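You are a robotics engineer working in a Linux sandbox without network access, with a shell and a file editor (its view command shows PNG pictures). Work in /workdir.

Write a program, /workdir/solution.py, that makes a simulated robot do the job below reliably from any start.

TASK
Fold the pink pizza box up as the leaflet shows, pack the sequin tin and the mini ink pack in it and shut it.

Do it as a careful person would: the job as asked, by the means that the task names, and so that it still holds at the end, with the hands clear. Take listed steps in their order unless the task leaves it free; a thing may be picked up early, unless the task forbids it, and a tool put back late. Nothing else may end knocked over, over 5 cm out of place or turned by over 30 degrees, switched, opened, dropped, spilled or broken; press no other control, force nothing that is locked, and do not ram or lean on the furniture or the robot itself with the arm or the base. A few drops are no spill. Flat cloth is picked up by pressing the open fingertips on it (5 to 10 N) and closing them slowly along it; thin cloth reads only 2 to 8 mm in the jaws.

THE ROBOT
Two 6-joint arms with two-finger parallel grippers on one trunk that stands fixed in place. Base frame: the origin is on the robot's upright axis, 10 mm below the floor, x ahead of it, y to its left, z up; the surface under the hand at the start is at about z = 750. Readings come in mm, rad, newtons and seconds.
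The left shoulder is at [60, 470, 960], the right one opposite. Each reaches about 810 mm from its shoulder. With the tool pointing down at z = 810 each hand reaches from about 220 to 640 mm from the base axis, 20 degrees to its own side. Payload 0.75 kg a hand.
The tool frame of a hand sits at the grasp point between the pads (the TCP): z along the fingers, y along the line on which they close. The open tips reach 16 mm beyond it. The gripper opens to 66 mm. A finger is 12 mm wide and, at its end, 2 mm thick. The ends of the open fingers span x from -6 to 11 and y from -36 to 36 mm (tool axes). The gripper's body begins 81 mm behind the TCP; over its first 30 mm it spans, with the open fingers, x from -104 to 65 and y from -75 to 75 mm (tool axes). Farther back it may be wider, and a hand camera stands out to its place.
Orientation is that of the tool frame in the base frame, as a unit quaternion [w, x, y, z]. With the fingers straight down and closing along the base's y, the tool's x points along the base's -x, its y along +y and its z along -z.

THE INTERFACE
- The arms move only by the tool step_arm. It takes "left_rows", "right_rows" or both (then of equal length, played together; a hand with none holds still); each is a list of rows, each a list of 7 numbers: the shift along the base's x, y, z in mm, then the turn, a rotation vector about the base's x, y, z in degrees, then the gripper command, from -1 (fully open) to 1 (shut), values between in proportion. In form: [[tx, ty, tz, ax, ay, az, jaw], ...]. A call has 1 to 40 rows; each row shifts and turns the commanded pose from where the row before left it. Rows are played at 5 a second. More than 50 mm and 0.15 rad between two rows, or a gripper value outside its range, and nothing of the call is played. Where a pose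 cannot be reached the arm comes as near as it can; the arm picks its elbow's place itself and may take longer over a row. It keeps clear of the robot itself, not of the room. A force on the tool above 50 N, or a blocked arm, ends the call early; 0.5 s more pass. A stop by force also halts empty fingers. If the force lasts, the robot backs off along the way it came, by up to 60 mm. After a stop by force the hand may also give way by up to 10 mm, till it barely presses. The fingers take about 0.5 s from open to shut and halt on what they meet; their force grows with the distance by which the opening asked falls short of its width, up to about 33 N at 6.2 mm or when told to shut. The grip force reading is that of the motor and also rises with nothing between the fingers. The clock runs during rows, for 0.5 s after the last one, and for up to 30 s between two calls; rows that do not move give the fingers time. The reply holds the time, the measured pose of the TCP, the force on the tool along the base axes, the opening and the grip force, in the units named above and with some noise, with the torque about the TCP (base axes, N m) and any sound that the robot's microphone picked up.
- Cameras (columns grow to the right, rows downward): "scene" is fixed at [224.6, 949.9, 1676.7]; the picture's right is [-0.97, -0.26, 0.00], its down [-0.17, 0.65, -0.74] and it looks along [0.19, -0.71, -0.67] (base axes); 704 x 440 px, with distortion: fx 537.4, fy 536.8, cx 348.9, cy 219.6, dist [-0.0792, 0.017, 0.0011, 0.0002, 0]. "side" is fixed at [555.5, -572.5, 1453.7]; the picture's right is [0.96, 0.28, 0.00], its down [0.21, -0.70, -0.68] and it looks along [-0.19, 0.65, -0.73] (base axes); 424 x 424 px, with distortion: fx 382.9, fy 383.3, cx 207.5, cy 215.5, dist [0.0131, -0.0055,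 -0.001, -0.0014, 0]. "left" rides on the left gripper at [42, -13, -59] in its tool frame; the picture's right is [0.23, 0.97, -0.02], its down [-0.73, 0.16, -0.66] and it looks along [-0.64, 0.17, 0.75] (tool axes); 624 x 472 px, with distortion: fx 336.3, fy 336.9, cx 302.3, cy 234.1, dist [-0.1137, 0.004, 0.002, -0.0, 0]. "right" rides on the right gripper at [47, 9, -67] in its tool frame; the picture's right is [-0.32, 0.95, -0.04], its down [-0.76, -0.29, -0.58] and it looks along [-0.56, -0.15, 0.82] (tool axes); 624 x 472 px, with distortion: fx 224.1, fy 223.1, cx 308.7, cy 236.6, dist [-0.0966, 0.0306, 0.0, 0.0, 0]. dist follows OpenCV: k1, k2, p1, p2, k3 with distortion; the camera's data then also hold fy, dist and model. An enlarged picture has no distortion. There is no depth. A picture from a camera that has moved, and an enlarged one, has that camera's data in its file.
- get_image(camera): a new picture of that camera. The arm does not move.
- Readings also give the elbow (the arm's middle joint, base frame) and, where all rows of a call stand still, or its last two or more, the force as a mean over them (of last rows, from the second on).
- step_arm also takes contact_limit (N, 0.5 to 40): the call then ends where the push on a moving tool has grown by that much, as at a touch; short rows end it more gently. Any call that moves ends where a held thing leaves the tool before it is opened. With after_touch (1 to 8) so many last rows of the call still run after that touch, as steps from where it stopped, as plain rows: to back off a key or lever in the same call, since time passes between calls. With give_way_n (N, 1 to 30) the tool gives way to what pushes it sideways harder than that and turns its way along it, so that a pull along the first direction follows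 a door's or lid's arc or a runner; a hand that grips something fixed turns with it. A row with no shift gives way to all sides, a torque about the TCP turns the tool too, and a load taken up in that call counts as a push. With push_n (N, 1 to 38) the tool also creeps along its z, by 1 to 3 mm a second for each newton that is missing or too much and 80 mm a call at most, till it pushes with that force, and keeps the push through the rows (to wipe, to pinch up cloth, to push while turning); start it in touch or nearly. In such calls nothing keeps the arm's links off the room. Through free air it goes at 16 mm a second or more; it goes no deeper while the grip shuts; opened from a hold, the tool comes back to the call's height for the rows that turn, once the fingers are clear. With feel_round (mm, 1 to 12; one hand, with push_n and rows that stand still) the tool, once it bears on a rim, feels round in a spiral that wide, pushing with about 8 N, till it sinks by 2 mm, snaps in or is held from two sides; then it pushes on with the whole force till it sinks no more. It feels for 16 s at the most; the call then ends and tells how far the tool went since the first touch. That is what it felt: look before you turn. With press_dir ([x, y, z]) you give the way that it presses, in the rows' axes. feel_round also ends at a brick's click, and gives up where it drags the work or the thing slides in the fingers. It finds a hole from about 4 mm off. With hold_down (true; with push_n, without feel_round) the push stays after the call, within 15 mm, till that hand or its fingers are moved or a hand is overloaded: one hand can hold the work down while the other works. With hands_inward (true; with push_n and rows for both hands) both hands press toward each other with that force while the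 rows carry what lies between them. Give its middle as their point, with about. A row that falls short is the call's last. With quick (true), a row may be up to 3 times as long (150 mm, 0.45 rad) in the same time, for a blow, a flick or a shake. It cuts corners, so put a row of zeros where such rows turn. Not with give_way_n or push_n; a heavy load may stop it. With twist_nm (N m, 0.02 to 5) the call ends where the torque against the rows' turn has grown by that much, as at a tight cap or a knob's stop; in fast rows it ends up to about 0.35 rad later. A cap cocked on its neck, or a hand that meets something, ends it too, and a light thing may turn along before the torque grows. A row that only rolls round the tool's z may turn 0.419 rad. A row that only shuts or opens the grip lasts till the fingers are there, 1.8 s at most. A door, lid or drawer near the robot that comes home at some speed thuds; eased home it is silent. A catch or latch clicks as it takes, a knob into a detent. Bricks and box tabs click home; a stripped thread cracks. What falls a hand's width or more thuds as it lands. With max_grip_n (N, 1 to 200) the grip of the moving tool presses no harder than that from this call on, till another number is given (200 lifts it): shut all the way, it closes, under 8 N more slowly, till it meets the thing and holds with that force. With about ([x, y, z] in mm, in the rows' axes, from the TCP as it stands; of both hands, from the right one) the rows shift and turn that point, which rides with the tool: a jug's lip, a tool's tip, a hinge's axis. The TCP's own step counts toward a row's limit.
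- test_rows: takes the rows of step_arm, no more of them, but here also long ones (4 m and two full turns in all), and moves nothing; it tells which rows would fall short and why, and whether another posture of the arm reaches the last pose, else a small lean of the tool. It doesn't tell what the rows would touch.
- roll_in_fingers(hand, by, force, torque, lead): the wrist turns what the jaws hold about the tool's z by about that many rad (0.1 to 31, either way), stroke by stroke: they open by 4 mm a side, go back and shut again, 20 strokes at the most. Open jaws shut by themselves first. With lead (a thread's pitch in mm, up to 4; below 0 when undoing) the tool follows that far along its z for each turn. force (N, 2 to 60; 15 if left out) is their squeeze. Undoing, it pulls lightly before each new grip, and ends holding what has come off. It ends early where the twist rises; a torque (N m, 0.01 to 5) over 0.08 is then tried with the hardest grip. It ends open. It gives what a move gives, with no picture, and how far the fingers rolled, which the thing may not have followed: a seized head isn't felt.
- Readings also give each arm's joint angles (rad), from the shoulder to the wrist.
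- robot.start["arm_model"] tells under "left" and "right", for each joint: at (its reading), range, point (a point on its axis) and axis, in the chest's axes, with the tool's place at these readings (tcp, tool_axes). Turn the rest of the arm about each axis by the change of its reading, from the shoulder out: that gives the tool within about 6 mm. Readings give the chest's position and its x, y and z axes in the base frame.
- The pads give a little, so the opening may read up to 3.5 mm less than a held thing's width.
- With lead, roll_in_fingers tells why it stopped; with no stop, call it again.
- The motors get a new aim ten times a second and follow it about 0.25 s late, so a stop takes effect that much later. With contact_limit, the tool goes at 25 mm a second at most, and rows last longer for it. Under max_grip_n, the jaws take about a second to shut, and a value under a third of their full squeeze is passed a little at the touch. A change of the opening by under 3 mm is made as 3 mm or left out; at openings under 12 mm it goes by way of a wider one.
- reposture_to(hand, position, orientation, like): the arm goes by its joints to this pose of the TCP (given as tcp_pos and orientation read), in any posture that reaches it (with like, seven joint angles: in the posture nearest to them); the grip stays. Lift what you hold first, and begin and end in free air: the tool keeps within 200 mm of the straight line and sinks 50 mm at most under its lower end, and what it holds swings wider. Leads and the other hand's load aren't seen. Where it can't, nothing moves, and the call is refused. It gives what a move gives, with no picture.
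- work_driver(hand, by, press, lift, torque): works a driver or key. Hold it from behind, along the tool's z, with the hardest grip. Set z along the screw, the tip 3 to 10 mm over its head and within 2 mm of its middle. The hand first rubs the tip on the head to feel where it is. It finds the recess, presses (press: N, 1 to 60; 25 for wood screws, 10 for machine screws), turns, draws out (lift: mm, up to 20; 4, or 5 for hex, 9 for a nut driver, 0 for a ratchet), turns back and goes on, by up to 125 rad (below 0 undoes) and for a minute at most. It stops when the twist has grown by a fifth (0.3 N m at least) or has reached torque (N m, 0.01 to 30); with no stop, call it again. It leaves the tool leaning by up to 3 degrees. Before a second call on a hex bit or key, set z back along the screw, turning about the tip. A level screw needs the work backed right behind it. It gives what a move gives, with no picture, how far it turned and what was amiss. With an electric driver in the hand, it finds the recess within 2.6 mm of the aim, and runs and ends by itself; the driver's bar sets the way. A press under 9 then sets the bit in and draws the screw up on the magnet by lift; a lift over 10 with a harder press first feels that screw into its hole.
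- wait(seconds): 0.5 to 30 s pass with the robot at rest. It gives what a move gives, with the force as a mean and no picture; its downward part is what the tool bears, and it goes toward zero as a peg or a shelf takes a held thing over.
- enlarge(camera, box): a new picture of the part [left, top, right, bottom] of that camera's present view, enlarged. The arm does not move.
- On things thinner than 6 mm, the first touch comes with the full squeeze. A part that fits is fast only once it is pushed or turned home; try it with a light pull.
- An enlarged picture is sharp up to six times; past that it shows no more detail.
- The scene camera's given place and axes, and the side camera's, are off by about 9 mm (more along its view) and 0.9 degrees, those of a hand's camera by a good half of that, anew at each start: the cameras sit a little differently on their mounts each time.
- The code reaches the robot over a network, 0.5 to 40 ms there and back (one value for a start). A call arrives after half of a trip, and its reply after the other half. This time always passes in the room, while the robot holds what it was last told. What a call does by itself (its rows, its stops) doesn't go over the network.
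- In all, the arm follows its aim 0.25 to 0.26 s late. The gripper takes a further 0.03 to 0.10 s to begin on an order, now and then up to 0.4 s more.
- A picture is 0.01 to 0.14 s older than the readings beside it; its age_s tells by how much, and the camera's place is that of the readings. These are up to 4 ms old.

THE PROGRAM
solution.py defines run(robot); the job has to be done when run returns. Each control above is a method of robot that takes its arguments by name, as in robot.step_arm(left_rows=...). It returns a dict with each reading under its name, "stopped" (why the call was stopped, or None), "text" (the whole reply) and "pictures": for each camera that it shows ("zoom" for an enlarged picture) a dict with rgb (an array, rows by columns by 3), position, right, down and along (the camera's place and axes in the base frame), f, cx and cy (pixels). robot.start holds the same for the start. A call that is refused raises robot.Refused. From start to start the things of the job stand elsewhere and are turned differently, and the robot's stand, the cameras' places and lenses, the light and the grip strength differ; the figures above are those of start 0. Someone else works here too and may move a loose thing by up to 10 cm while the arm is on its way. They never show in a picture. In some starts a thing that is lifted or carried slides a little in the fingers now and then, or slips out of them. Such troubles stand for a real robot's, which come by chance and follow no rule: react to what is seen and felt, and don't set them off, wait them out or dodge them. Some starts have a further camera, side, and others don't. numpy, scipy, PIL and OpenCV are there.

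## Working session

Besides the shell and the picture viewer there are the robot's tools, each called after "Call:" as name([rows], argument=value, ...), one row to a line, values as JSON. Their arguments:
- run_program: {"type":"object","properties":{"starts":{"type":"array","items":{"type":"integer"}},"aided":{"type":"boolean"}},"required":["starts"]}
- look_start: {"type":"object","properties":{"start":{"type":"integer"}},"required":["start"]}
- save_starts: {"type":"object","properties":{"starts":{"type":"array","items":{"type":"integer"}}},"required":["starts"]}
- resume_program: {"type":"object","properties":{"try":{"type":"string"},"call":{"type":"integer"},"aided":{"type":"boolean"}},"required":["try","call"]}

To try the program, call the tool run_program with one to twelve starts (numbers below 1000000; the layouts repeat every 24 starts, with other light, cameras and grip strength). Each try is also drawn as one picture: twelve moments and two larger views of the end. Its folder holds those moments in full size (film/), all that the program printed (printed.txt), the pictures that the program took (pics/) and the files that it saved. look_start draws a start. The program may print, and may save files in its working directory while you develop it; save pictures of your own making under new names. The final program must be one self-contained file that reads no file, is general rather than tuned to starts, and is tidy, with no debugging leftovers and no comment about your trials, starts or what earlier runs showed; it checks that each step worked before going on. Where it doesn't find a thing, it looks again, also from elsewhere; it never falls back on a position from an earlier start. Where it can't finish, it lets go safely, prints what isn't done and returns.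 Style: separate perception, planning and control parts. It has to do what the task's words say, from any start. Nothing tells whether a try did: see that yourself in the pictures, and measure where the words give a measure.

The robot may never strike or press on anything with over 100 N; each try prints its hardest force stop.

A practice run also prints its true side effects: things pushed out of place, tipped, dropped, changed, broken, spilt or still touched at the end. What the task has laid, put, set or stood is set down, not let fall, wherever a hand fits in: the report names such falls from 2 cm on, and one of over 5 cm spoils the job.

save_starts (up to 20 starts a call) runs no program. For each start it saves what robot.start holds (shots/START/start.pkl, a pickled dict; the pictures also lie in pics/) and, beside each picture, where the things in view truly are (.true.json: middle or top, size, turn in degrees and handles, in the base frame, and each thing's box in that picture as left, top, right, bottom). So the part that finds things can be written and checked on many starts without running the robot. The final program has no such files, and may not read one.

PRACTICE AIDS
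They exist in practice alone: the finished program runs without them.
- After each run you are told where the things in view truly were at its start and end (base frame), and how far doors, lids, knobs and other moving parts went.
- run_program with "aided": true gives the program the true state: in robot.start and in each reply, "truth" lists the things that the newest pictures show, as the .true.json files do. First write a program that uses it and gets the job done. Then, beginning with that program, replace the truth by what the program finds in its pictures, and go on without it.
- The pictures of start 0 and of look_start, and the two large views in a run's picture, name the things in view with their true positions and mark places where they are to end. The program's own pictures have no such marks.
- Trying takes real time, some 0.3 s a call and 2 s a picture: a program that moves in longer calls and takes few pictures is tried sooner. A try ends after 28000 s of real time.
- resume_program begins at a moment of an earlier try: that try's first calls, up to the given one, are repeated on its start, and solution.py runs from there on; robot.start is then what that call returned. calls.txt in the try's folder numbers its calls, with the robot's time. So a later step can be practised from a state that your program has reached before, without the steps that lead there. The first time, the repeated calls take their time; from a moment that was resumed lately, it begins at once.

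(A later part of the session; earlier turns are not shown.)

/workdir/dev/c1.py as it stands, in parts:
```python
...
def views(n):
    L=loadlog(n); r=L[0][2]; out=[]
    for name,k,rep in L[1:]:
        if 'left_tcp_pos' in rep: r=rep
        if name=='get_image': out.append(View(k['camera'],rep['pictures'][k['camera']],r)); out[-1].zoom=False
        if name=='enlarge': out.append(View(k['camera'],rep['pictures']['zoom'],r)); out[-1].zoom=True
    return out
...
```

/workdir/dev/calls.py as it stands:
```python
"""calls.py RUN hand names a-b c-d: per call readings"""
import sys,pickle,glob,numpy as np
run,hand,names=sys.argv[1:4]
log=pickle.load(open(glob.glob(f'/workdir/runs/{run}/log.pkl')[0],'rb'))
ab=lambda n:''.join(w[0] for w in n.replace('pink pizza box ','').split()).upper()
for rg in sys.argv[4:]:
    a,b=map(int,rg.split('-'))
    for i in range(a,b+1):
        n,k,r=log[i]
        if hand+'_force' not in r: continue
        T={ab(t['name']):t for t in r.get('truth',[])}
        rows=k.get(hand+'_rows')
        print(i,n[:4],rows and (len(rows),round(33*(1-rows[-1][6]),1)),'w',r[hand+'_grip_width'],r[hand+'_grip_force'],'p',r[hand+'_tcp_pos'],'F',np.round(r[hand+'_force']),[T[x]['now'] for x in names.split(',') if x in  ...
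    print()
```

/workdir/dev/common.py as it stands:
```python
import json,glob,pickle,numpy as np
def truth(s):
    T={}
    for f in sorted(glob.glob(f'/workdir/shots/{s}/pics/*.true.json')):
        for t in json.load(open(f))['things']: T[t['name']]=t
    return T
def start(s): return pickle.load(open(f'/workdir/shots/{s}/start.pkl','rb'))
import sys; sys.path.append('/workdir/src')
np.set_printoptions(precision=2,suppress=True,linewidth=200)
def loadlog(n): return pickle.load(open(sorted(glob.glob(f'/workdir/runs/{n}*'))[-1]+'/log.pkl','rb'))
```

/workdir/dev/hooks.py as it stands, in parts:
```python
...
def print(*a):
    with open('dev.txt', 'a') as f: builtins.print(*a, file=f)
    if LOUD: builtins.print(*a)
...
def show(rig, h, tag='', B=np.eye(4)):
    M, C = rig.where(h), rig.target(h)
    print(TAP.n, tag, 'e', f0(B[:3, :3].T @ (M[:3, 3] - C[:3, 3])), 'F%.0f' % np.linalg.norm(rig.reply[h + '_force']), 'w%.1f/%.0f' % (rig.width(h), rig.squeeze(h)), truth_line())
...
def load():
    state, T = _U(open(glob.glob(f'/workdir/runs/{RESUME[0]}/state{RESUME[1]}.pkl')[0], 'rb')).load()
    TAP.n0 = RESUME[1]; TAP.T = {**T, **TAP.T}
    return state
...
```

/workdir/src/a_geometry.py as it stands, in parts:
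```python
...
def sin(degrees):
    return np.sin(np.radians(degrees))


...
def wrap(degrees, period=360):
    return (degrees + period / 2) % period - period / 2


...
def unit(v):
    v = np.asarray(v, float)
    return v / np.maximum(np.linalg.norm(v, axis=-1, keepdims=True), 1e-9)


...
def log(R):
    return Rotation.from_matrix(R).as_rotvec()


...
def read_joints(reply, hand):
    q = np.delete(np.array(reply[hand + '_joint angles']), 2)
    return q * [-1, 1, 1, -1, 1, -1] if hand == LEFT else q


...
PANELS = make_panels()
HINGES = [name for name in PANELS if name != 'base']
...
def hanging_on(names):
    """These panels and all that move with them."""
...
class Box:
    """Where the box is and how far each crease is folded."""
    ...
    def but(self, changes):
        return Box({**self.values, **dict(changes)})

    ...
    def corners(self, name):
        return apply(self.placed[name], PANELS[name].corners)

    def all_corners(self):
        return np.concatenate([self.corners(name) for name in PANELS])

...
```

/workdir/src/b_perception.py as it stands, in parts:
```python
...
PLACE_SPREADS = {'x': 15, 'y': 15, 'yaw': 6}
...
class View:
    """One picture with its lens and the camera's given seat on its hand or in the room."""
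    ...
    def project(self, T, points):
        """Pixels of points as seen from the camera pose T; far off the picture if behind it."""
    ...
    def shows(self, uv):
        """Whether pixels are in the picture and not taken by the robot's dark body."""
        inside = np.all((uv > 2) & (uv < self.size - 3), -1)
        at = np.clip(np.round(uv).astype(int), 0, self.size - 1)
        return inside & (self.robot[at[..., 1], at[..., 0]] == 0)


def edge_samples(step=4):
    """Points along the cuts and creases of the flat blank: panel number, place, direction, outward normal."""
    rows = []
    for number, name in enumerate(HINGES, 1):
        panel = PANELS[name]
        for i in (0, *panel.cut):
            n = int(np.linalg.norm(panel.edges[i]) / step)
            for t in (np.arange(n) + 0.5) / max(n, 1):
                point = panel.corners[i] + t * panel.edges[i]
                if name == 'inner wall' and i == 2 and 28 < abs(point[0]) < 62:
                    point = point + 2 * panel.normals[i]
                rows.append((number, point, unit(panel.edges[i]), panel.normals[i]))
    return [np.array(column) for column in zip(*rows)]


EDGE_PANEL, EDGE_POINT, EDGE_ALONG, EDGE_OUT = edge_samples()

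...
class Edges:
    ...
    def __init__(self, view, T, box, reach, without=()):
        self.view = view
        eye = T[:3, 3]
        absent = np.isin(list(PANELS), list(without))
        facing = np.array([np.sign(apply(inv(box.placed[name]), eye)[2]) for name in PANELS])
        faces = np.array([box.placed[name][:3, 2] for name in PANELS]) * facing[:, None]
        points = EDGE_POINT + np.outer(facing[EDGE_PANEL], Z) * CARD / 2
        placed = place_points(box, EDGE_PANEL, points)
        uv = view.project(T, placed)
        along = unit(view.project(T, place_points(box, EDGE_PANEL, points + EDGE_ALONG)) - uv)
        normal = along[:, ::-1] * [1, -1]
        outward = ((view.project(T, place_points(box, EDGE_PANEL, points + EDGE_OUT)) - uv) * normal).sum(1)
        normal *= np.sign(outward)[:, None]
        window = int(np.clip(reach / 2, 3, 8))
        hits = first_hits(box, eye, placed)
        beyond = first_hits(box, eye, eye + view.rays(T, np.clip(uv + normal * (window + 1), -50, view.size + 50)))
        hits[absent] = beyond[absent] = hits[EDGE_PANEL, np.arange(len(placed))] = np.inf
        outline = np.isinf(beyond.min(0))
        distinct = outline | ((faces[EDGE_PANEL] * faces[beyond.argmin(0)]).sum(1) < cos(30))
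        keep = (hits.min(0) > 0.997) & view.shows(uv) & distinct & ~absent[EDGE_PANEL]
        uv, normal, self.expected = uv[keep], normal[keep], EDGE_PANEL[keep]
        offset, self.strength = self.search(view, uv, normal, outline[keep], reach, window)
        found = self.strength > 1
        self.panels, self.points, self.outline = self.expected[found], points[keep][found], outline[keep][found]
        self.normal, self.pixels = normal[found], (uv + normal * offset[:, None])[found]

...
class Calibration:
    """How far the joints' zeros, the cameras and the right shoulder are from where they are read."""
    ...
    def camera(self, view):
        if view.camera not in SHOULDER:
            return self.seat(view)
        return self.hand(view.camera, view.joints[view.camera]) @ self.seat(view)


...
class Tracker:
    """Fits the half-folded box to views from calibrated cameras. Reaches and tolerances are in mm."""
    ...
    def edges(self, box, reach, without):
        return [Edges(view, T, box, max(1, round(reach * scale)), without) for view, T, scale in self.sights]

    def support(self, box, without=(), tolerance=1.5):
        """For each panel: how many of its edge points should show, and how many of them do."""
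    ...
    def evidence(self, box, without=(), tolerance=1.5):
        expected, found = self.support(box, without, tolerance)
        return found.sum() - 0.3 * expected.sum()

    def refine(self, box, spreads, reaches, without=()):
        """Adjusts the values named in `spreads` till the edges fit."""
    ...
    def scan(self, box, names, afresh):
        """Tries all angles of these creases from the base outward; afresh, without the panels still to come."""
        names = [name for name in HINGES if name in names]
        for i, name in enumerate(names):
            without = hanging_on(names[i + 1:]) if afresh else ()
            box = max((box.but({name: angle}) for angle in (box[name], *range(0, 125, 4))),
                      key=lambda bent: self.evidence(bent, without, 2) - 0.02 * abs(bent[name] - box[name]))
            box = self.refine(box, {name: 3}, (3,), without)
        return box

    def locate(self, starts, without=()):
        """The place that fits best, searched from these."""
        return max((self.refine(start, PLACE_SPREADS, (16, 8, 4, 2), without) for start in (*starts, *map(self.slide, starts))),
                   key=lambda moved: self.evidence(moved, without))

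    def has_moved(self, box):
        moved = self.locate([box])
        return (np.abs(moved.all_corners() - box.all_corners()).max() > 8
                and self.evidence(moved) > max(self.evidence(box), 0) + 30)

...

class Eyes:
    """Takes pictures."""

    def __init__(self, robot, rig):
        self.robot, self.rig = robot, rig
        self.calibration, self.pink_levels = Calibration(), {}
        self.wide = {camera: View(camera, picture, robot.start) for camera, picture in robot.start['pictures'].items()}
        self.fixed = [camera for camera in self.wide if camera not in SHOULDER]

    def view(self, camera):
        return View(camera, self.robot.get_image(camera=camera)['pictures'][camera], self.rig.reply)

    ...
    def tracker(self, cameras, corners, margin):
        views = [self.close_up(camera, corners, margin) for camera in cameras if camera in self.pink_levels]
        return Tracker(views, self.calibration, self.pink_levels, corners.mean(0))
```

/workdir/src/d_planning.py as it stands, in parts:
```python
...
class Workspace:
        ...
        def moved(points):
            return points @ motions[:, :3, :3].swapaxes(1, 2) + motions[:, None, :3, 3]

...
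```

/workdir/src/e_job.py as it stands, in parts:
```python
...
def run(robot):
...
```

```bash
cd /workdir && sed -i "s/T.get('PPB',{}).get('centre'))/T.get('PPB',{}).get('centre'),T.get('PPB',{}).get('yaw'),T.get('PPB',{}).get('tilt'))/" dev/calls.py; python dev/calls.py 055_start0 left RLW,L,LF 486-495; python dev/calls.py 055_start5 left LLW,L,LF,BW 393-400 527-533;  python dev/calls.py 055_start0 right FW,WT,IW,RFE,LFE 367-391 | cut -c1-130
```

```text
486 step (33, 26.0) w 26.0 0.0 p [462.1, 382.9, 916.2] F [3. 1. 4.] [0.8, -0.4, 0.1] [363.0, 170.0, 750.0] 6.0 0
489 step (6, 26.0) w 26.0 0.1 p [461.3, 382.9, 868.3] F [3. 0. 3.] [0.8, -0.4, 0.1] [363.0, 170.0, 750.0] 6.0 0
490 step (30, 0.0) w 0.9 32.8 p [385.3, 342.3, 856.8] F [2. 1. 7.] [146.8, 14.1, -17.0] [359.0, 169.0, 770.0] 3.0 12
491 wait None w 0.9 33.5 p [385.4, 342.4, 856.8] F [ 2. -1.  6.] [148.3, 9.2, -17.1] [361.0, 168.0, 763.0] 4.0 8
492 step (30, 34.0) w 33.8 0.1 p [408.3, 355.3, 896.2] F [-1. -1. -6.] [88.5, -0.7, -6.3] [413.0, 153.0, 750.0] 27.0 0
493 step (1, 34.0) w 33.8 0.0 p [408.0, 356.2, 915.5] F [-0. -2. -7.] [88.5, -0.7, -6.3] [413.0, 153.0, 750.0] 27.0 0
494 step (32, 66.0) w 66.0 0.0 p [382.9, 412.8, 1102.5] F [ 1. -0. -6.] [88.5, -0.7, -6.3] [413.0, 153.0, 750.0] 27.0 0
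495 step (2, 66.0) w 66.0 0.0 p [382.9, 412.9, 1102.7] F [-0.  2. -7.] [88.5, -0.7, -6.3] [413.0, 153.0, 750.0] 27.0 0

394 step (6, 26.0) w 25.9 0.0 p [188.2, 251.3, 879.6] F [ 1. -2.  4.] [0.9, -0.8, -1.5, 40.6] [379.0, 121.0, 750.0] 21.0 0
395 step (28, 0.0) w 0.8 33.2 p [276.9, 265.9, 860.4] F [3. 0. 4.] [145.5, 18.7, -23.2, 34.8] [383.0, 125.0, 773.0] 25.0 15
396 wait None w 0.8 33.3 p [276.5, 265.9, 860.1] F [ 2. -1.  4.] [147.0, 16.6, -23.6, 34.8] [382.0, 124.0, 770.0] 25.0 13
397 step (30, 34.0) w 33.9 0.1 p [250.2, 258.2, 902.9] F [ -1.  -1. -10.] [87.7, 5.1, -10.1, 38.1] [341.0, 87.0, 750.0] 1.0 0
398 step (1, 34.0) w 33.9 0.1 p [250.6, 258.3, 926.5] F [-1. -1. -8.] [87.7, 5.1, -10.1, 38.1] [341.0, 87.0, 750.0] 1.0 0
399 step (10, 66.0) w 65.9 0.0 p [347.5, 297.7, 1103.5] F [-9.  7. -8.] [87.7, 5.1, -10.1, 38.1] [341.0, 87.0, 750.0] 1.0 0
400 step (2, 66.0) w 65.9 0.0 p [348.0, 297.7, 1103.8] F [-8.  6. -8.] [87.7, 5.1, -10.1, 38.1] [341.0, 87.0, 750.0] 1.0 0

527 step None w 65.8 0.0 p [346.6, 254.6, 1109.2] F [-8.  8. -8.] [5.0, 34.2] [335.0, 83.0, 751.0] -3.0 1
528 step (22, 30.0) w 29.8 0.1 p [345.8, 328.4, 931.4] F [ 9.  1. -4.] [5.0, 60.2, 34.2] [335.0, 83.0, 752.0] -3.0 1
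529 step (8, 30.0) w 29.8 0.0 p [348.6, 328.9, 824.6] F [-7. -0.  5.] [87.5, 5.0, 60.2] [335.0, 83.0, 752.0] -3.0 1
530 step (40, 66.0) w 65.8 0.1 p [337.7, 170.6, 829.9] F [-6.  5.  3.] [87.5, 9.2, 89.2] [335.0, 82.0, 752.0] -3.0 1
531 step (13, 66.0) w 65.6 0.0 p [341.5, 140.7, 838.0] F [2. 2. 4.] [87.5, 35.8, 60.2, 91.1] [336.0, 82.0, 757.0] -3.0 6
532 step (2, 66.0) w 65.6 0.0 p [341.4, 140.8, 838.0] F [2. 2. 3.] [87.5, 35.9, 60.2, 90.9] [336.0, 82.0, 757.0] -3.0 6
533 step (6, 66.0) w 65.8 0.0 p [343.3, 168.8, 893.9] F [ 5. -5. -4.] [87.5, 22.8, 60.2, 75.2] [337.0, 82.0, 756.0] -3.0 5

367 step (25, 48.0) w 47.9 0.0 p [344.0, 44.0, 840.5] F [ -6. -10.   2.] [85.9, 4.1, 11.5, 89.5, 88.6] [362.0, 140.0, 750.0] 5.0 0
368 step (5, 52.0) w 51.9 0.1 p [343.2, 59.9, 839.9] F [ -7. -11.   3.] [90.5, 8.5, 19.5, 90.0, 91.9] [362.0, 140.0, 750.0] 5.0 0
369 step (2, 55.2) w 54.6 0.1 p [342.9, 66.8, 837.7] F [ -6. -13.   3.] [90.5, 12.3, 25.6, 90.1, 92.9] [362.0, 140.0, 751.0] 5.0 0
370 step (2, 58.4) w 58.5 0.1 p [342.2, 72.6, 833.4] F [ -6. -11.   4.] [90.5, 15.1, 31.7, 90.1, 93.9] [362.0, 140.0, 750.0] 5.0 0
371 step (2, 61.6) w 61.4 0.1 p [341.9, 75.7, 829.5] F [ -5. -11.   4.] [90.6, 19.7, 33.5, 90.1, 95.0] [362.0, 140.0, 750.0] 5.0 0
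372 step (2, 64.8) w 64.4 0.1 p [341.1, 78.9, 825.0] F [ -4. -11.   5.] [90.5, 22.6, 38.0, 90.2, 96.0] [362.0, 140.0, 750.0] 5.0 0
373 step (1, 66.0) w 64.3 0.5 p [338.7, 82.0, 821.7] F [ -5. -10.   4.] [90.5, 24.0, 46.0, 90.2, 97.0] [362.0, 140.0, 750.0] 5.0 0
374 step (1, 66.0) w 64.3 0.0 p [336.4, 84.3, 818.6] F [ -6. -14.   5.] [90.6, 24.5, 54.0, 90.3, 97.8] [362.0, 140.0, 750.0] 5.0 0
375 step (1, 66.0) w 63.9 0.0 p [334.4, 86.8, 815.5] F [ -6. -17.   5.] [91.0, 21.3, 64.2, 109.6, 98.3] [362.0, 140.0, 750.0] 5.0 
376 step (1, 66.0) w 63.9 0.1 p [333.0, 89.5, 814.3] F [ -6. -19.   8.] [91.2, 20.3, 69.0, 116.9, 98.6] [362.0, 140.0, 750.0] 5.0 
377 step (1, 66.0) w 63.8 0.1 p [332.0, 91.6, 812.6] F [ -7. -20.  10.] [91.4, 19.2, 73.9, 126.3, 98.6] [362.0, 140.0, 750.0] 5.0 
378 step (2, 66.0) w 65.6 0.1 p [331.0, 91.6, 806.6] F [ -3. -14.  11.] [91.2, 18.0, 84.2, 116.9, 97.6] [362.0, 141.0, 750.0] 4.0 
379 step (2, 66.0) w 66.0 0.0 p [324.1, 88.6, 788.1] F [ -5. -16.   3.] [60.4, 9.0, 44.2, 89.0, 88.2] [362.0, 141.0, 750.0] 4.0 0
380 step (2, 66.0) w 66.0 0.1 p [325.6, 87.5, 789.3] F [ -5. -17.   2.] [61.3, 9.0, 41.6, 89.0, 87.9] [362.0, 141.0, 751.0] 4.0 0
381 step (2, 66.0) w 66.0 0.2 p [328.1, 85.6, 790.4] F [ -5. -16.   2.] [60.8, 9.0, 41.4, 88.9, 87.9] [362.0, 141.0, 750.0] 4.0 0
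382 step (2, 66.0) w 66.0 0.1 p [328.5, 83.5, 787.9] F [ -6. -18.   2.] [59.1, 9.0, 41.4, 88.8, 87.9] [362.0, 141.0, 750.0] 4.0 0
383 step (2, 66.0) w 66.0 0.1 p [328.5, 80.8, 785.0] F [ -6. -18.   3.] [56.9, 9.0, 43.6, 88.8, 87.9] [362.0, 141.0, 750.0] 4.0 0
384 step (2, 66.0) w 66.0 0.1 p [329.0, 75.7, 783.5] F [ 7. 20. -4.] [51.8, 9.2, 43.0, 88.7, 87.9] [362.0, 141.0, 750.0] 4.0 0
385 step (2, 66.0) w 66.0 0.1 p [329.4, 72.1, 781.5] F [ 6. 21. -4.] [48.2, 9.2, 45.2, 88.6, 87.9] [362.0, 141.0, 750.0] 4.0 0
386 step (1, 60.0) w 60.9 2.6 p [329.5, 74.3, 783.1] F [ -8. -22.   8.] [51.7, 9.2, 42.9, 88.8, 87.9] [362.0, 141.0, 750.0] 4.0 0
387 step (1, 54.0) w 55.8 6.4 p [330.0, 75.7, 786.4] F [ -9. -25.  14.] [56.2, 9.3, 35.9, 88.9, 87.9] [362.0, 141.0, 750.0] 4.0 0
388 step (1, 48.0) w 49.6 7.1 p [329.2, 82.9, 792.3] F [ -6. -11.  20.] [67.5, 9.7, 20.0, 89.2, 87.9] [362.0, 141.0, 750.0] 4.0 0
389 step (1, 42.0) w 42.8 3.3 p [328.3, 90.2, 796.1] F [ -8. -18.  21.] [80.0, 0.1, 11.1, 89.4, 87.9] [362.0, 141.0, 750.0] 4.0 0
390 step (1, 36.0) w 36.4 1.6 p [328.1, 93.6, 796.9] F [ -8. -15.  21.] [90.5, -11.6, 5.7, 90.0, 90.1] [362.0, 141.0, 750.0] 4.0 0
391 step (1, 30.0) w 32.1 6.0 p [328.5, 92.7, 796.3] F [-14. -28.  22.] [91.0, -9.3, 2.2, 110.6, 93.8] [362.0, 141.0, 750.0] 4.0 0
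```

```bash
cd /workdir
cat dev/looks.py; python - <<'E'
import sys; sys.path[:0]=['dev','src']
from common import *
from d_planning import *
for run,rng in(('055_start12',range(205,209)),('055_start7',range(431,435))):
    L=loadlog(run)
    for i in rng:
        n,k,r=L[i]
        if 'left_force' in r: print(i,n,len(k.get('left_rows',[])),np.degrees(read_joints(r,'left')).round(),r['left_tcp_pos'],r['left_force'],[v[:150] for kk,v in r.items() if 'reach' in kk])
E
```

```text
from common import *
from b_perception import *
def looks(run):
    """yields (views, calibration, box, truth angles)"""
    d=sorted(glob.glob(f'/workdir/runs/{run}*'))[-1]; L=pickle.load(open(d+'/log.pkl','rb')); N=pickle.load(open(d+'/notes.pkl','rb'))
    for note in N:
        if note[0]!='look': continue
        _,n,values,errors=note[:4]; views=[]; i=n-1
        while L[i][0] in('enlarge','get_image'): i-=1
        for name,k,r in L[i+1:n]: views.append(View(k['camera'],list(r['pictures'].values())[0],L[i][2]))
        yield views,Calibration(errors),Box(values)
def tile(ims,c,w):
    h=w*3//4; out=[]
    for a in ims:
        if a.ndim==2: a=cv2.cvtColor(np.clip(a,0,255).astype(np.uint8),cv2.COLOR_GRAY2RGB)
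        s=min(w/a.shape[1],h/a.shape[0]); a=cv2.resize(a,None,fx=s,fy=s,interpolation=cv2.INTER_AREA)[:h,:w]; o=np.zeros((h,w,3),np.uint8); o[:a.shape[0],:a.shape[1]]=a; out.append(o)
    while len(out)%c: out.append(out[0]*0)
    cv2.imwrite('/workdir/dev/a.png',np.vstack([np.hstack(out[i:i+c]) for i in range(0,len(out),c)])[:,:,::-1])
205 step_arm 6 [-24.  41.  84.  -4.  60.  73.] [480.8, 267.1, 772.7] [3.6, -1.1, 3.8] []
206 step_arm 13 [-25.  39.  92.  -2.  50.  70.] [471.5, 270.8, 761.2] [13.0, -5.6, 26.5] []
207 step_arm 2 [-25.  39.  92.  -2.  50.  70.] [471.3, 270.8, 761.3] [13.7, -6.5, 27.7] []
208 step_arm 2 [-25.  38.  92.  -2.  50.  70.] [471.0, 271.0, 761.7] [-4.3, 1.7, -1.5] ["row 1 (row 1: the arm can't take that pose from this posture; short by 0.0 mm and 0.07 rad)"]
431 step_arm 6 [-44.  52.  64.   3.  67. -48.] [447.5, 106.3, 765.7] [2.6, -3.2, 3.2] []
432 step_arm 13 [-43.  49.  73.  -0.  58. -45.] [445.6, 116.1, 757.0] [6.6, -7.9, 27.2] []
433 step_arm 2 [-43.  49.  73.  -0.  58. -45.] [445.6, 116.3, 756.9] [9.0, -8.5, 29.8] []
434 step_arm 2 [-43.  49.  73.  -0.  58. -45.] [445.8, 116.3, 757.8] [2.4, -1.8, -0.2] ["row 1 (row 1: the arm can't take that pose from this posture; short by 0.0 mm and 0.087 rad)"]
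```

```bash
cd /workdir && python - <<'E'
import sys; sys.path[:0]=['dev','src']
from common import *
from d_planning import *
L=loadlog('055_start12')
for i in (207,208):
    n,k,r=L[i]; print(k, r['left_grip_width'], r['left_grip_force'], r['time']); 
print(L[208][2]['text'][:900])
L=loadlog('055_start7')
for i in (433,434):
    n,k,r=L[i]; print(k, r['left_grip_width'], r['left_grip_force'], r['time']); 
E
```

```text
{'left_rows': [[0.0, 0.0, 0.0, 0.0, 0.0, 0.0, -0.6163355765023799], [0.0, 0.0, 0.0, 0.0, 0.0, 0.0, -0.6163355765023799]]} 57.1 12.8 412.5
{'left_rows': [[0.0, 0.0, 0.0, 0.0, 0.0, 0.0, -0.7598420700088735], [0.0, 0.0, 0.0, 0.0, 0.0, 0.0, -0.7598420700088735]]} 58.0 0.0 414.1
time: 414.1
left_tcp_pos: [471.0, 271.0, 761.7]
left_orientation: [-0.003, 0.731, 0.682, -0.013]
left_force: [-4.3, 1.7, -1.5]
left_mean force: [0.75, -0.07, 0.8]
left_ft_torque: [-0.13, -0.25, 0.02]
left_grip_width: 58.0
left_grip_force: 0.0
left_joint angles: [0.442, 0.67, 0.0, 1.614, 0.028, 0.873, -1.218]
left_elbow: [271.1, 370.0, 1158.0]
left hand out of reach, approached as far as the arm can: row 1 (row 1: the arm can't take that pose from this posture; short by 0.0 mm and 0.07 rad)
right_tcp_pos: [328.1, -262.4, 1005.0]
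right_orientation: [0.131, -0.69, 0.709, 0.066]
right_force: [1.0, 1.3, -4.4]
right_mean force: [1.88, 0.79, -4.57]
right_ft_torque: [0.06, -0.2, 0.01]
right_grip_width: 65.9
right_grip_force: 0.0
right_joint angles: [0.552, -0.194, 0.0, 1.997, 0.204, 1.117, -1.063]
right_elbow: [61.0, -470.0, 1266.0]
left joints allow a turn about the tool's z of: [1.745, -4.189]
{'left_rows': [[0.0, 0.0, 0.0, 0.0, 0.0, 0.0, -0.5875267980055348], [0.0, 0.0, 0.0, 0.0, 0.0, 0.0, -0.5875267980055348]]} 56.0 13.5 1047.9
{'left_rows': [[0.0, 0.0, 0.0, 0.0, 0.0, 0.0, -0.7386090490877859], [0.0, 0.0, 0.0, 0.0, 0.0, 0.0, -0.7386090490877859]]} 57.1 0.0 1049.6
```

```bash
cd /workdir && python - <<'E'
import sys; sys.path[:0]=['dev','src']
from common import *
from d_planning import *
for run in('055_start12','055_start5'):
    L=loadlog(run); prev=L[0][2]; pi=0; out=[]
    for i,(n,k,r) in enumerate(L):
        if 'left_force' not in r: continue
        if n=='step_arm' and pi==i-1:
            for h in('left','right'):
                if h+'_rows' in k and prev[h+'_grip_force']>4 and r[h+'_grip_force']<1:
                    out.append('%d%s F%.0f s%.0f dt%.1f'%(i,h[0],np.linalg.norm(prev[h+'_force']),prev[h+'_grip_force'],r['time']-prev['time']-len(k[h+'_rows'])/5-0.5))
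        prev=r; pi=i
    print(' | '.join(out))
E
```

```text
95l F19 s10 dt0.0 | 108l F13 s6 dt0.2 | 121l F19 s32 dt0.3 | 133l F20 s33 dt0.3 | 193l F18 s9 dt0.6 | 208l F32 s13 dt0.7 | 226l F11 s33 dt0.2 | 239l F7 s33 dt0.4 | 267l F13 s33 dt0.3 | 279l F12 s33 dt0.3 | 291l F13 s33 dt0.3 | 303l F13 s33 dt0.2 | 344l F28 s13 dt0.5 | 350l F16 s4 dt0.1 | 378r F24 s33 dt0.2 | 430l F17 s33 dt0.1 | 440r F17 s7 dt-0.0 | 444l F8 s26 dt0.1 | 455l F8 s32 dt0.5 | 468l F5 s33 dt0.3 | 481l F10 s26 dt0.4 | 494l F10 s33 dt0.2 | 507l F11 s33 dt0.2 | 548r F18 s8 dt0.2 | 585r F6 s5 dt0.3
104l F21 s12 dt0.5 | 119l F15 s9 dt0.2 | 132l F21 s33 dt0.2 | 162l F17 s8 dt0.3 | 175l F16 s6 dt0.2 | 188l F13 s33 dt0.3 | 216l F16 s33 dt0.2 | 228l F9 s33 dt0.2 | 240l F13 s32 dt0.2 | 252l F8 s33 dt0.2 | 269l F30 s11 dt0.6 | 274l F23 s8 dt0.0 | 292r F16 s33 dt0.2 | 344l F13 s33 dt-0.0 | 356r F6 s9 dt0.0 | 360l F8 s26 dt-0.0 | 371l F15 s34 dt0.3 | 384l F4 s34 dt0.2 | 397l F4 s33 dt0.3 | 410l F11 s33 dt0.2 | 468r F17 s7 dt-0.0 | 505r F5 s5 dt0.2
```

```bash
cd /workdir && cat > dev/looks.py <<'E'
from common import *
from d_planning import *
ab=lambda n:''.join(w[0] for w in n.split()).upper() if n in HINGES else n
class Look: pass
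def looks(run, pick=lambda k:True):
    for d in sorted(glob.glob(f'/workdir/runs/{run}')):
        L=pickle.load(open(d+'/log.pkl','rb')); N=pickle.load(open(d+'/notes.pkl','rb'))
        for note in N:
            if note[0]!='look': continue
            k=Look(); _,n0,k.n,before,k.expected,k.locked,truth,errors,k.levels=note
            k.before,k.truth,k.cal,k.run=Box(before),Box(truth),Calibration(errors),d.split('/')[-1]; k.n-=1
            if not pick(k): continue
            k.views=[]
            for name,a,r in L[n0:k.n+1]:
                if name in('enlarge','get_image'): k.views.append(View(a['camera'],list(r['pictures'].values())[0],last))
                else: last=r
            k.tracker=lambda views=None,k=k:Tracker(views or k.views[:3],k.cal,k.levels,k.truth.all_corners().mean(0))
            yield k
def errs(b,t,lim=4):
    d={k:wrap(b[k]-t[k]) for k in('x','y','yaw',*HINGES)}
    return ' '.join('%s%+.0f'%(ab(k),v) for k,v in d.items() if abs(v)>(lim if k in HINGES else 2.5))
def draw(view,cal,box,names=PANELS,col=(0,255,0),im=None):
    im=view.rgb.copy() if im is None else im
    for n in names: cv2.polylines(im,[view.project(cal.camera(view),box.corners(n)).astype(np.int32)],True,col,1)
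    return im
def tile(ims,c,w):
    h=w*3//4; out=[]
    for a in ims:
        if a.ndim==2: a=cv2.cvtColor(np.clip(a,0,255).astype(np.uint8),cv2.COLOR_GRAY2RGB)
        s=min(w/a.shape[1],h/a.shape[0]); a=cv2.resize(a,None,fx=s,fy=s,interpolation=cv2.INTER_AREA)[:h,:w]; o=np.zeros((h,w,3),np.uint8); o[:a.shape[0],:a.shape[1]]=a; out.append(o)
    while len(out)%c: out.append(out[0]*0)
    cv2.imwrite('/workdir/dev/a.png',np.vstack([np.hstack(out[i:i+c]) for i in range(0,len(out),c)])[:,:,::-1])
E
cd dev && python - <<'E'
from looks import *
ims=[]
for k in looks('055_start[05]',lambda k:list(k.expected)==['lid flap']):
    tr=k.tracker(); print(k.run,k.truth['lid flap'],[(a,*[int(x[6]) for x in tr.support(k.truth.but({'lid flap':a}),(),2)],int(tr.evidence(k.truth.but({'lid flap':a}),(),2))) for a in (0,20,30,40,50,55,60,65,70,80)])
    for v in k.views[:3]:
        im=v.rgb.copy()
        for p in v.project(k.cal.camera(v),k.truth.corners('lid flap')).astype(int): cv2.circle(im,tuple(map(int,p)),3,(0,255,0),-1)
        ims.append(im)
tile(ims,3,480)
E
```

```text
055_start0 63.1 [(0, 138, 5, 703), (20, 138, 49, 747), (30, 164, 52, 742), (40, 243, 86, 754), (50, 243, 120, 789), (55, 244, 126, 797), (60, 244, 134, 806), (65, 244, 156, 827), (70, 244, 126, 795), (80, 244, 103, 769)]
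055_start5 60.4 [(0, 129, 15, 648), (20, 163, 36, 659), (30, 166, 28, 653), (40, 232, 71, 680), (50, 232, 121, 732), (55, 232, 119, 731), (60, 230, 153, 766), (65, 221, 148, 754), (70, 211, 109, 704), (80, 211, 95, 687)]
```

View /workdir/dev/a.png

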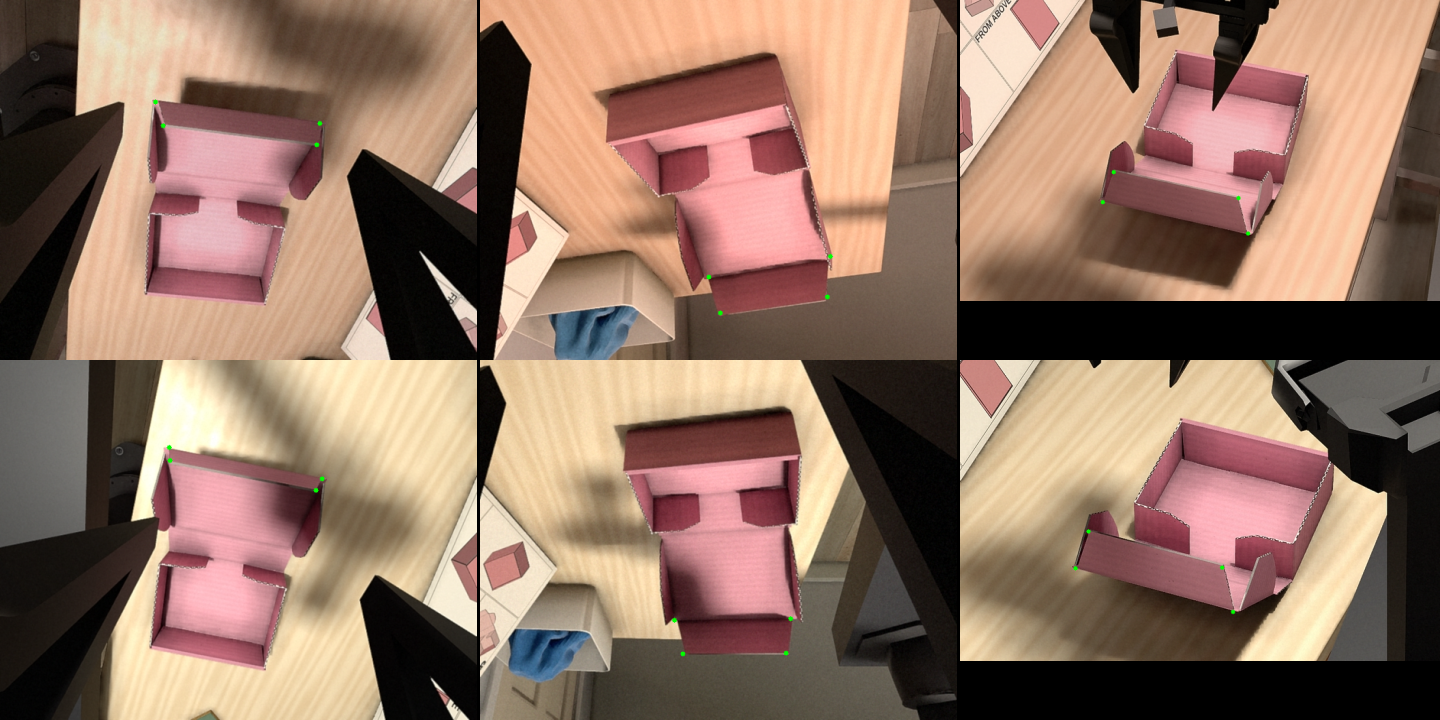

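```bash
cd /workdir && python - <<'E'
s=open('src/b_perception.py').read()
a=s.index("    def has_moved(self, box):"); b=s.index("class Eyes:")
s=s[:a]+'''    def relocate(self, box):
        """The box where it is now; a place far from the known one has to fit clearly better."""
        near, anywhere = self.refine(box, PLACE_SPREADS, (8, 4, 2)), self.locate([box])
        return anywhere if self.evidence(anywhere) > max(self.evidence(near), 0) + 30 else near

    def track(self, box, expected, loose):
        """The box as it is now, and the share of its edges that show.

        `expected` holds the values that the last action should have changed, `loose` the creases that can have moved.
        """
        def polish(box, without=()):
            return self.refine(box, {**PLACE_SPREADS, **dict.fromkeys(sorted(loose), 2)}, (6, 3, 2), without)

        angles = {name: expected[name] for name in HINGES if name in expected}
        unsure = hanging_on(angles)
        located = polish(self.locate([box.but(expected)] + [box] * ('x' in expected), unsure), unsure)
        guesses = [located.but(angles)] + [located.but({name: box[name] for name in angles})] * (len(angles) > 1)
        guesses += [self.scan(located, angles, True)] * (len(angles) > 1)
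        box = max((polish(self.scan(guess, angles, False)) for guess in guesses), key=self.evidence)
        amiss = [name for name, e, f in zip(PANELS, *self.support(box)) if f < 0.4 * e - 3]
        amiss = {*amiss, *(PANELS[name].parent for name in amiss)} & set(loose)
        if amiss:
            box = max((box, *(polish(self.scan(box, amiss, afresh)) for afresh in (False, True))),
                      key=lambda guess: self.evidence(guess) + 5 * (guess is box))
        expected, found = self.support(box)
        return box, found.sum() / max(expected.sum(), 150)


'''+s[b:]
open('src/b_perception.py','w').write(s)
E
cat > dev/tr.py <<'E'
"""replays the tracker: tr.py RUNGLOB [from_call]"""
from looks import *
import time
loose={}
for k in looks(sys.argv[1]):
    ls=loose.setdefault(k.run,set()); ls|=set(k.expected)&set(HINGES)
    if 'inner wall' in ls: ls|={'front wall','wall top'}
    if 'back wall' in ls: ls|=set(hanging_on(['back wall']))
    if k.n<int((sys.argv+['0'])[2]): continue
    t=time.time(); b,q=k.tracker().track(k.before,k.expected,(ls-k.locked) if k.run.startswith('055') else k.locked); e=errs(b,k.truth,3)
    if e or q<0.55: print(k.run,k.n,[ab(x) for x in k.expected],'q%.2f %.0fs'%(q,time.time()-t),e,flush=True)
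E
cd dev; export OMP_NUM_THREADS=1; (python tr.py '055_start[07]' 280 > /tmp/a.txt & python tr.py '055_start[15]*' 280 > /tmp/b.txt; wait); cat /tmp/a.txt /tmp/b.txt
```

```text
055_start0 283 ['RBE'] q0.68 1s LLW+4
055_start0 295 ['LBE'] q0.68 1s LLW+3
055_start0 308 ['x', 'y', 'yaw'] q0.72 1s LLW+4
055_start0 348 ['IW', 'FW'] q0.74 4s LFE+7
055_start0 417 ['FW', 'WT', 'IW', 'RS', 'LS'] q0.71 8s WT+4 IW-8 LFE+4
055_start0 472 ['FW', 'WT', 'IW', 'RS', 'LS'] q0.68 7s LFE-6 RFE-3
055_start0 485 ['BW'] q0.65 3s WT+7 IW-7
055_start0 498 ['RLW'] q0.61 4s WT+7 IW-7
055_start0 509 ['x', 'y', 'yaw'] q0.70 1s WT+7 IW-7
055_start0 522 ['LLW'] q0.67 1s WT+7 IW-7
055_start0 535 ['LLW'] q0.73 1s WT+7 IW-7
055_start0 547 ['LF'] q0.70 1s WT+8 IW-7 BW-3 L+4 LF-23
055_start0 565 ['x', 'y', 'yaw'] q0.78 1s L+4
055_start0 584 [] q0.77 1s L+4
055_start0 619 [] q0.72 1s BW-3 L+5
055_start0 656 [] q0.74 1s L+5
055_start0 685 ['BW', 'L', 'LF'] q0.76 5s WT-11 IW+11 LF+35 LBE-4 RBE-3
055_start7 362 ['IW'] q0.76 1s IW+4
055_start7 380 ['IW'] q0.75 1s IW+5
055_start7 409 ['IW'] q0.64 1s IW+5
055_start7 445 ['IW'] q0.75 1s IW+4
055_start7 463 ['IW'] q0.76 1s IW+4
055_start7 481 ['IW'] q0.74 1s IW+4
055_start12 297 ['RBE'] q0.59 1s WT+3
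055_start12 309 ['LBE'] q0.57 1s WT+6
055_start12 385 ['IW', 'FW'] q0.65 4s IW-4
055_start12 448 ['FW', 'WT', 'IW', 'RS', 'LS'] q0.80 9s WT+4 IW-3
055_start12 461 ['BW'] q0.60 1s WT+3
055_start12 474 ['RLW'] q0.77 1s WT+3 L+3
055_start12 487 ['LLW'] q0.74 3s WT+3 LLW+3
055_start12 500 ['LLW'] q0.77 3s WT+3
055_start12 512 ['LF'] q0.70 3s WT+3 L+3
055_start12 530 ['x', 'y', 'yaw'] q0.75 1s L+4
055_start12 554 [] q0.69 0s L+4 RBE+3
055_start12 591 [] q0.75 1s BW-3 L+5
055_start12 620 ['BW', 'L', 'LF'] q0.74 4s WT-7 IW+7 LF-48 LBE-3
055_start5 282 ['IW'] q0.82 1s IW+4
055_start5 364 ['FW', 'WT', 'IW', 'RS', 'LS'] q0.75 10s WT+25 IW+26 LFE+5 RFE+3
055_start5 377 ['BW'] q0.72 1s WT+4
055_start5 390 ['RLW'] q0.73 1s WT+4 IW-3
055_start5 403 ['LLW'] q0.72 1s WT+4 IW-3 L-3 LF+5
055_start5 415 ['LF'] q0.68 3s WT+4 IW-3
055_start5 444 [] q0.76 1s L+3
055_start5 474 [] q0.77 1s L+4
055_start5 511 [] q0.77 0s L+3
055_start5 545 ['BW', 'L', 'LF'] q0.73 5s WT-9 IW+9
```

```bash
cd /workdir/dev && cat > sight.py <<'E'
"""hand-only relocation from the check pictures"""
from looks import *
for d in sorted(glob.glob('/workdir/runs/'+sys.argv[1])):
    L=pickle.load(open(d+'/log.pkl','rb')); N=[n for n in pickle.load(open(d+'/notes.pkl','rb')) if n[0]=='look']; out=[]
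    for note,nxt in zip(N,N[1:]):
        box,cal,lev=Box(nxt[3]),Calibration(note[7]),note[8]
        for i in range(note[2],nxt[1]-1):
            if L[i][0] in('enlarge','get_image') and L[i+1][1].get('camera')=='scene' and L[i-1][0]=='step_arm' and L[i+1][0]=='enlarge':
                vs=[View(a['camera'],list(r['pictures'].values())[0],L[i-1][2]) for _,a,r in L[i:i+2]]; c=box.all_corners().mean(0)
                b=Tracker(vs,cal,lev,c).relocate(box); own=Tracker(vs[:1],cal,lev,c); b2=own.refine(b,{'x':1,'y':1,'yaw':0.3},(4,2))
                e,f=own.support(b2); dd=lambda b:' '.join('%.0f'%(b[k]-box[k]) for k in('x','y','yaw')).replace('-0','0')
                out.append('%d%s %s>%s %d/%d'%(i,vs[0].camera[0],dd(b),dd(b2),f.sum(),e.sum()))
    print(d[-7:],' | '.join(out))
E
export OMP_NUM_THREADS=1; (python sight.py '055_start[07]' > /tmp/a.txt & python sight.py '055_start[15]*' > /tmp/b.txt; wait); cat /tmp/a.txt /tmp/b.txt
```

```text
_start0 86l 0 -1 0>1 -2 0 114/117 | 107l 0 -1 0>0 0 0 96/101 | 128l 0 0 0>1 0 0 131/162 | 139l 0 -1 0>-2 -1 0 113/128 | 152l 0 0 0>0 0 0 132/156 | 165l 0 0 0>0 1 0 102/123 | 176l 0 -1 0>1 -1 0 102/124 | 196l 0 -1 0>1 -2 0 103/122 | 218l 0 -1 0>0 -1 0 125/158 | 231l 0 0 0>0 0 0 131/176 | 244r 0 1 0>2 2 0 186/263 | 299l -1 -2 0>-2 -2 -1 181/235 | 310l 0 -1 0>1 -1 0 121/183 | 332l 0 1 0>-1 0 0 198/233 | 350l 0 0 0>0 -1 0 164/218 | 361l 0 0 0>0 0 0 188/277 | 419l 0 0 0>0 -1 0 195/303 | 474l -1 -1 0>-1 0 0 97/165 | 487l -1 -1 0>0 -2 0 242/383 | 500l 0 -1 0>0 -1 0 253/347 | 511l -2 -1 0>-3 -1 0 243/375 | 524l -1 0 0>-3 0 0 264/387 | 537l -1 -2 0>-3 -1 0 215/339 | 556l 0 0 0>1 0 0 228/359 | 609r 0 -1 0>0 -1 0 28/105 | 646r 1 -2 0>3 -2 0 34/56 | 665r -1 0 0>-2 0 0 314/423
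_start7 86l 0 -1 0>0 -1 0 80/83 | 104l 0 0 0>1 -1 0 81/83 | 122l 1 0 0>2 0 0 82/83 | 140l 0 0 0>0 -1 0 82/84 | 158l 0 0 0>0 0 0 93/100 | 171l 0 -1 1>0 -1 1 80/150 | 183l 0 -2 1>0 -1 1 117/160 | 196l 1 -1 0>0 -3 0 72/162 | 207l 0 -1 0>0 -2 0 139/155 | 225l 0 -1 0>0 1 0 134/151 | 243l -1 0 0>-1 2 0 155/198 | 256l 0 -1 0>1 -3 0 124/175 | 267l 0 0 0>0 2 0 170/193 | 280l 0 0 0>1 1 0 168/199 | 291r 0 0 0>-1 1 0 174/212 | 346l -2 -3 0>-2 -2 0 136/181 | 364l -1 -1 0>-1 0 0 129/187 | 382l -1 -1 0>-1 -1 0 247/308 | 393l -1 -1 0>0 -1 0 137/198 | 411l -1 -2 0>0 -1 0 134/197 | 429l -1 -2 0>-2 -1 0 124/192 | 447l -1 -1 0>0 -1 0 131/189 | 465l -1 -1 0>0 0 0 136/203
start12 82l 1 0 0>1 -1 0 95/97 | 103l 1 0 0>1 0 0 108/120 | 116l 0 -1 0>1 -3 0 109/126 | 128l 0 -2 0>0 -2 0 97/153 | 141l 0 -1 0>1 -2 -1 79/101 | 152l 0 -2 0>2 -3 0 80/105 | 163l 1 -3 0>1 -3 -1 82/100 | 174l 1 -3 0>3 -5 -1 91/118 | 185l 1 -4 0>1 -3 0 98/101 | 203l 1 -2 0>1 -2 0 99/103 | 221l 1 -3 0>2 -1 0 113/125 | 234l 1 -2 0>0 -1 0 95/142 | 247l 1 -2 0>-1 -1 0 114/140 | 258r 0 0 0>0 1 0 169/243 | 313l 1 -5 0>-1 -6 0 95/121 | 339l 1 -2 0>-1 -2 0 85/112 | 358l 1 -3 0>0 -2 0 153/186 | 369l 1 -1 0>-1 0 0 170/201 | 387l 1 -2 0>0 -1 0 149/203 | 398l 1 -1 0>1 0 0 189/269 | 450l 0 0 0>-2 0 0 93/148 | 463l 1 -1 0>0 0 0 216/387 | 476l 0 -1 0>-1 0 0 214/375 | 489l 1 -1 0>1 1 0 232/362 | 502l 0 0 0>-1 2 0 209/313 | 521l 0 -1 -1>-1 -1 0 250/370 | 544r 1 -1 0>1 0 0 40/91 | 581r 0 -2 0>1 -1 0 24/53 | 600r 0 -1 0>0 -1 0 343/435
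_start5 86l 0 0 0>-1 1 0 113/180 | 97l 0 0 0>-3 0 0 102/135 | 114l 0 0 0>-3 -2 0 94/146 | 127l 0 -1 0>-2 -2 0 132/178 | 140l 0 0 0>-4 2 0 105/178 | 151l 0 0 0>2 -3 0 170/188 | 170l 1 0 0>2 -1 0 188/218 | 183l 1 0 0>2 0 0 193/268 | 196l 1 0 0>2 0 1 147/203 | 207r 1 -1 0>1 1 0 158/206 | 262l -1 -1 0>-3 -3 1 110/233 | 284l 1 -1 0>1 -1 1 267/313 | 301l 0 0 0>1 -1 1 239/356 | 312l 0 -1 0>2 -2 1 248/370 | 366l -1 -2 0>-1 -2 1 128/252 | 379l 1 -1 0>1 -1 0 340/519 | 392l 0 -1 0>1 -1 0 238/480 | 405l 4 -1 0>4 -3 1 348/629 | 464r 1 1 0>2 1 0 20/35 | 501r 0 1 0>0 1 0 11/12 | 524r 0 0 -1>1 2 -1 196/240
```

```bash
cd /workdir/dev && python - <<'E'
from looks import *
for k in looks('055_start0',lambda k:k.n==547):
    tr=k.tracker(); ls=set(hanging_on(['back wall']))
    b,q=tr.track(k.before,k.expected,ls); print(errs(b,k.truth,1), tr.evidence(b), tr.evidence(k.truth))
    b2=tr.refine(k.truth,{**PLACE_SPREADS,**dict.fromkeys(ls,2)},(4,2)); print(errs(b2,k.truth,1), tr.evidence(b2))
    un=['lid flap']; l=tr.locate([k.before.but(k.expected)],un); print('loc',errs(l,k.truth,1)); l=tr.refine(l,{**PLACE_SPREADS,**dict.fromkeys(ls,2)},(6,3,2),un); print('pol',errs(l,k.truth,1))
    for v in k.views[:3]:
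        t1=k.tracker([v]); print(v.camera,[(a,*[int(x[6]) for x in t1.support(l.but({'lid flap':a}),(),2)]) for a in (0,20,30,36,40,44,50,55,60,65,70,80)])
E
```

```text
WT+8 IW-7 BW-3 L+4 LF-23 LBE+2 RBE+2 770.7557840327725 671.5936033326162
BW-2 L+4 LF-2 779.9341943730966
loc WT+8 IW-7 BW-1 LF-1 LBE+2 RBE+2
pol WT+8 IW-7 BW-1 LF-1 LBE+2 RBE+2
left [(0, 52, 0), (20, 51, 0), (30, 49, 0), (36, 81, 26), (40, 81, 50), (44, 81, 49), (50, 84, 22), (55, 84, 21), (60, 84, 23), (65, 84, 38), (70, 84, 38), (80, 84, 27)]
right [(0, 51, 9), (20, 51, 20), (30, 51, 37), (36, 87, 71), (40, 87, 70), (44, 87, 71), (50, 87, 74), (55, 87, 73), (60, 87, 66), (65, 87, 56), (70, 87, 48), (80, 87, 46)]
scene [(0, 35, 0), (20, 16, 2), (30, 61, 5), (36, 64, 4), (40, 66, 4), (44, 66, 4), (50, 66, 4), (55, 67, 3), (60, 67, 4), (65, 67, 6), (70, 68, 28), (80, 68, 21)]
```

```bash
cd /workdir && python - <<'E'
s=open('src/b_perception.py').read()
s=s.replace("""        keep = (hits.min(0) > 0.997) & view.shows(uv) & distinct & ~absent[EDGE_PANEL]
""","""        edge_on = (faces[EDGE_PANEL] * unit(eye - placed)).sum(1) < 0.12
        keep = (hits.min(0) > 0.997) & view.shows(uv) & distinct & ~absent[EDGE_PANEL] & ~(edge_on & EDGE_IS_CREASE)
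""")
s=s.replace("rows.append((number, point, unit(panel.edges[i]), panel.normals[i]))","rows.append((number, point, unit(panel.edges[i]), panel.normals[i], i == 0))")
s=s.replace("EDGE_PANEL, EDGE_POINT, EDGE_ALONG, EDGE_OUT = edge_samples()","EDGE_PANEL, EDGE_POINT, EDGE_ALONG, EDGE_OUT, EDGE_IS_CREASE = edge_samples()")
s=s.replace('''"""Points along the cuts and creases of the flat blank: panel number, place, direction, outward normal."""''','''"""Points along the cuts and creases of the flat blank."""''')
s=s.replace("- 0.02 * abs(bent[name] - box[name]))","- 0.3 * abs(bent[name] - box[name]))")
open('src/b_perception.py','w').write(s)
E
cd dev; python - <<'E'
from looks import *
for k in looks('055_start*',lambda k:list(k.expected)==['lid flap']):
    tr=k.tracker(); ls=set(hanging_on(['back wall']))
    b,q=tr.track(k.before,k.expected,ls); print(errs(b,k.truth,1), [(a,int(tr.evidence(b.but({'lid flap':a}),(),2))) for a in (0,20,30,36,40,44,50,55,60,65,70,80)])
E
```

```text
WT+8 IW-7 BW-1 LF-19 LBE+2 RBE+2 RLW-1 [(0, 719), (20, 734), (30, 748), (36, 767), (40, 784), (44, 802), (50, 778), (55, 774), (60, 769), (65, 767), (70, 796), (80, 779)]
WT+3 IW-3 BW-3 L+3 LLW-1 [(0, 542), (20, 577), (30, 601), (36, 613), (40, 626), (44, 626), (50, 605), (55, 636), (60, 668), (65, 675), (70, 629), (80, 612)]
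WT+4 IW-3 LF+2 LBE+1 RS-1 [(0, 675), (20, 681), (30, 696), (36, 698), (40, 693), (44, 729), (50, 713), (55, 756), (60, 803), (65, 767), (70, 727), (80, 709)]
```

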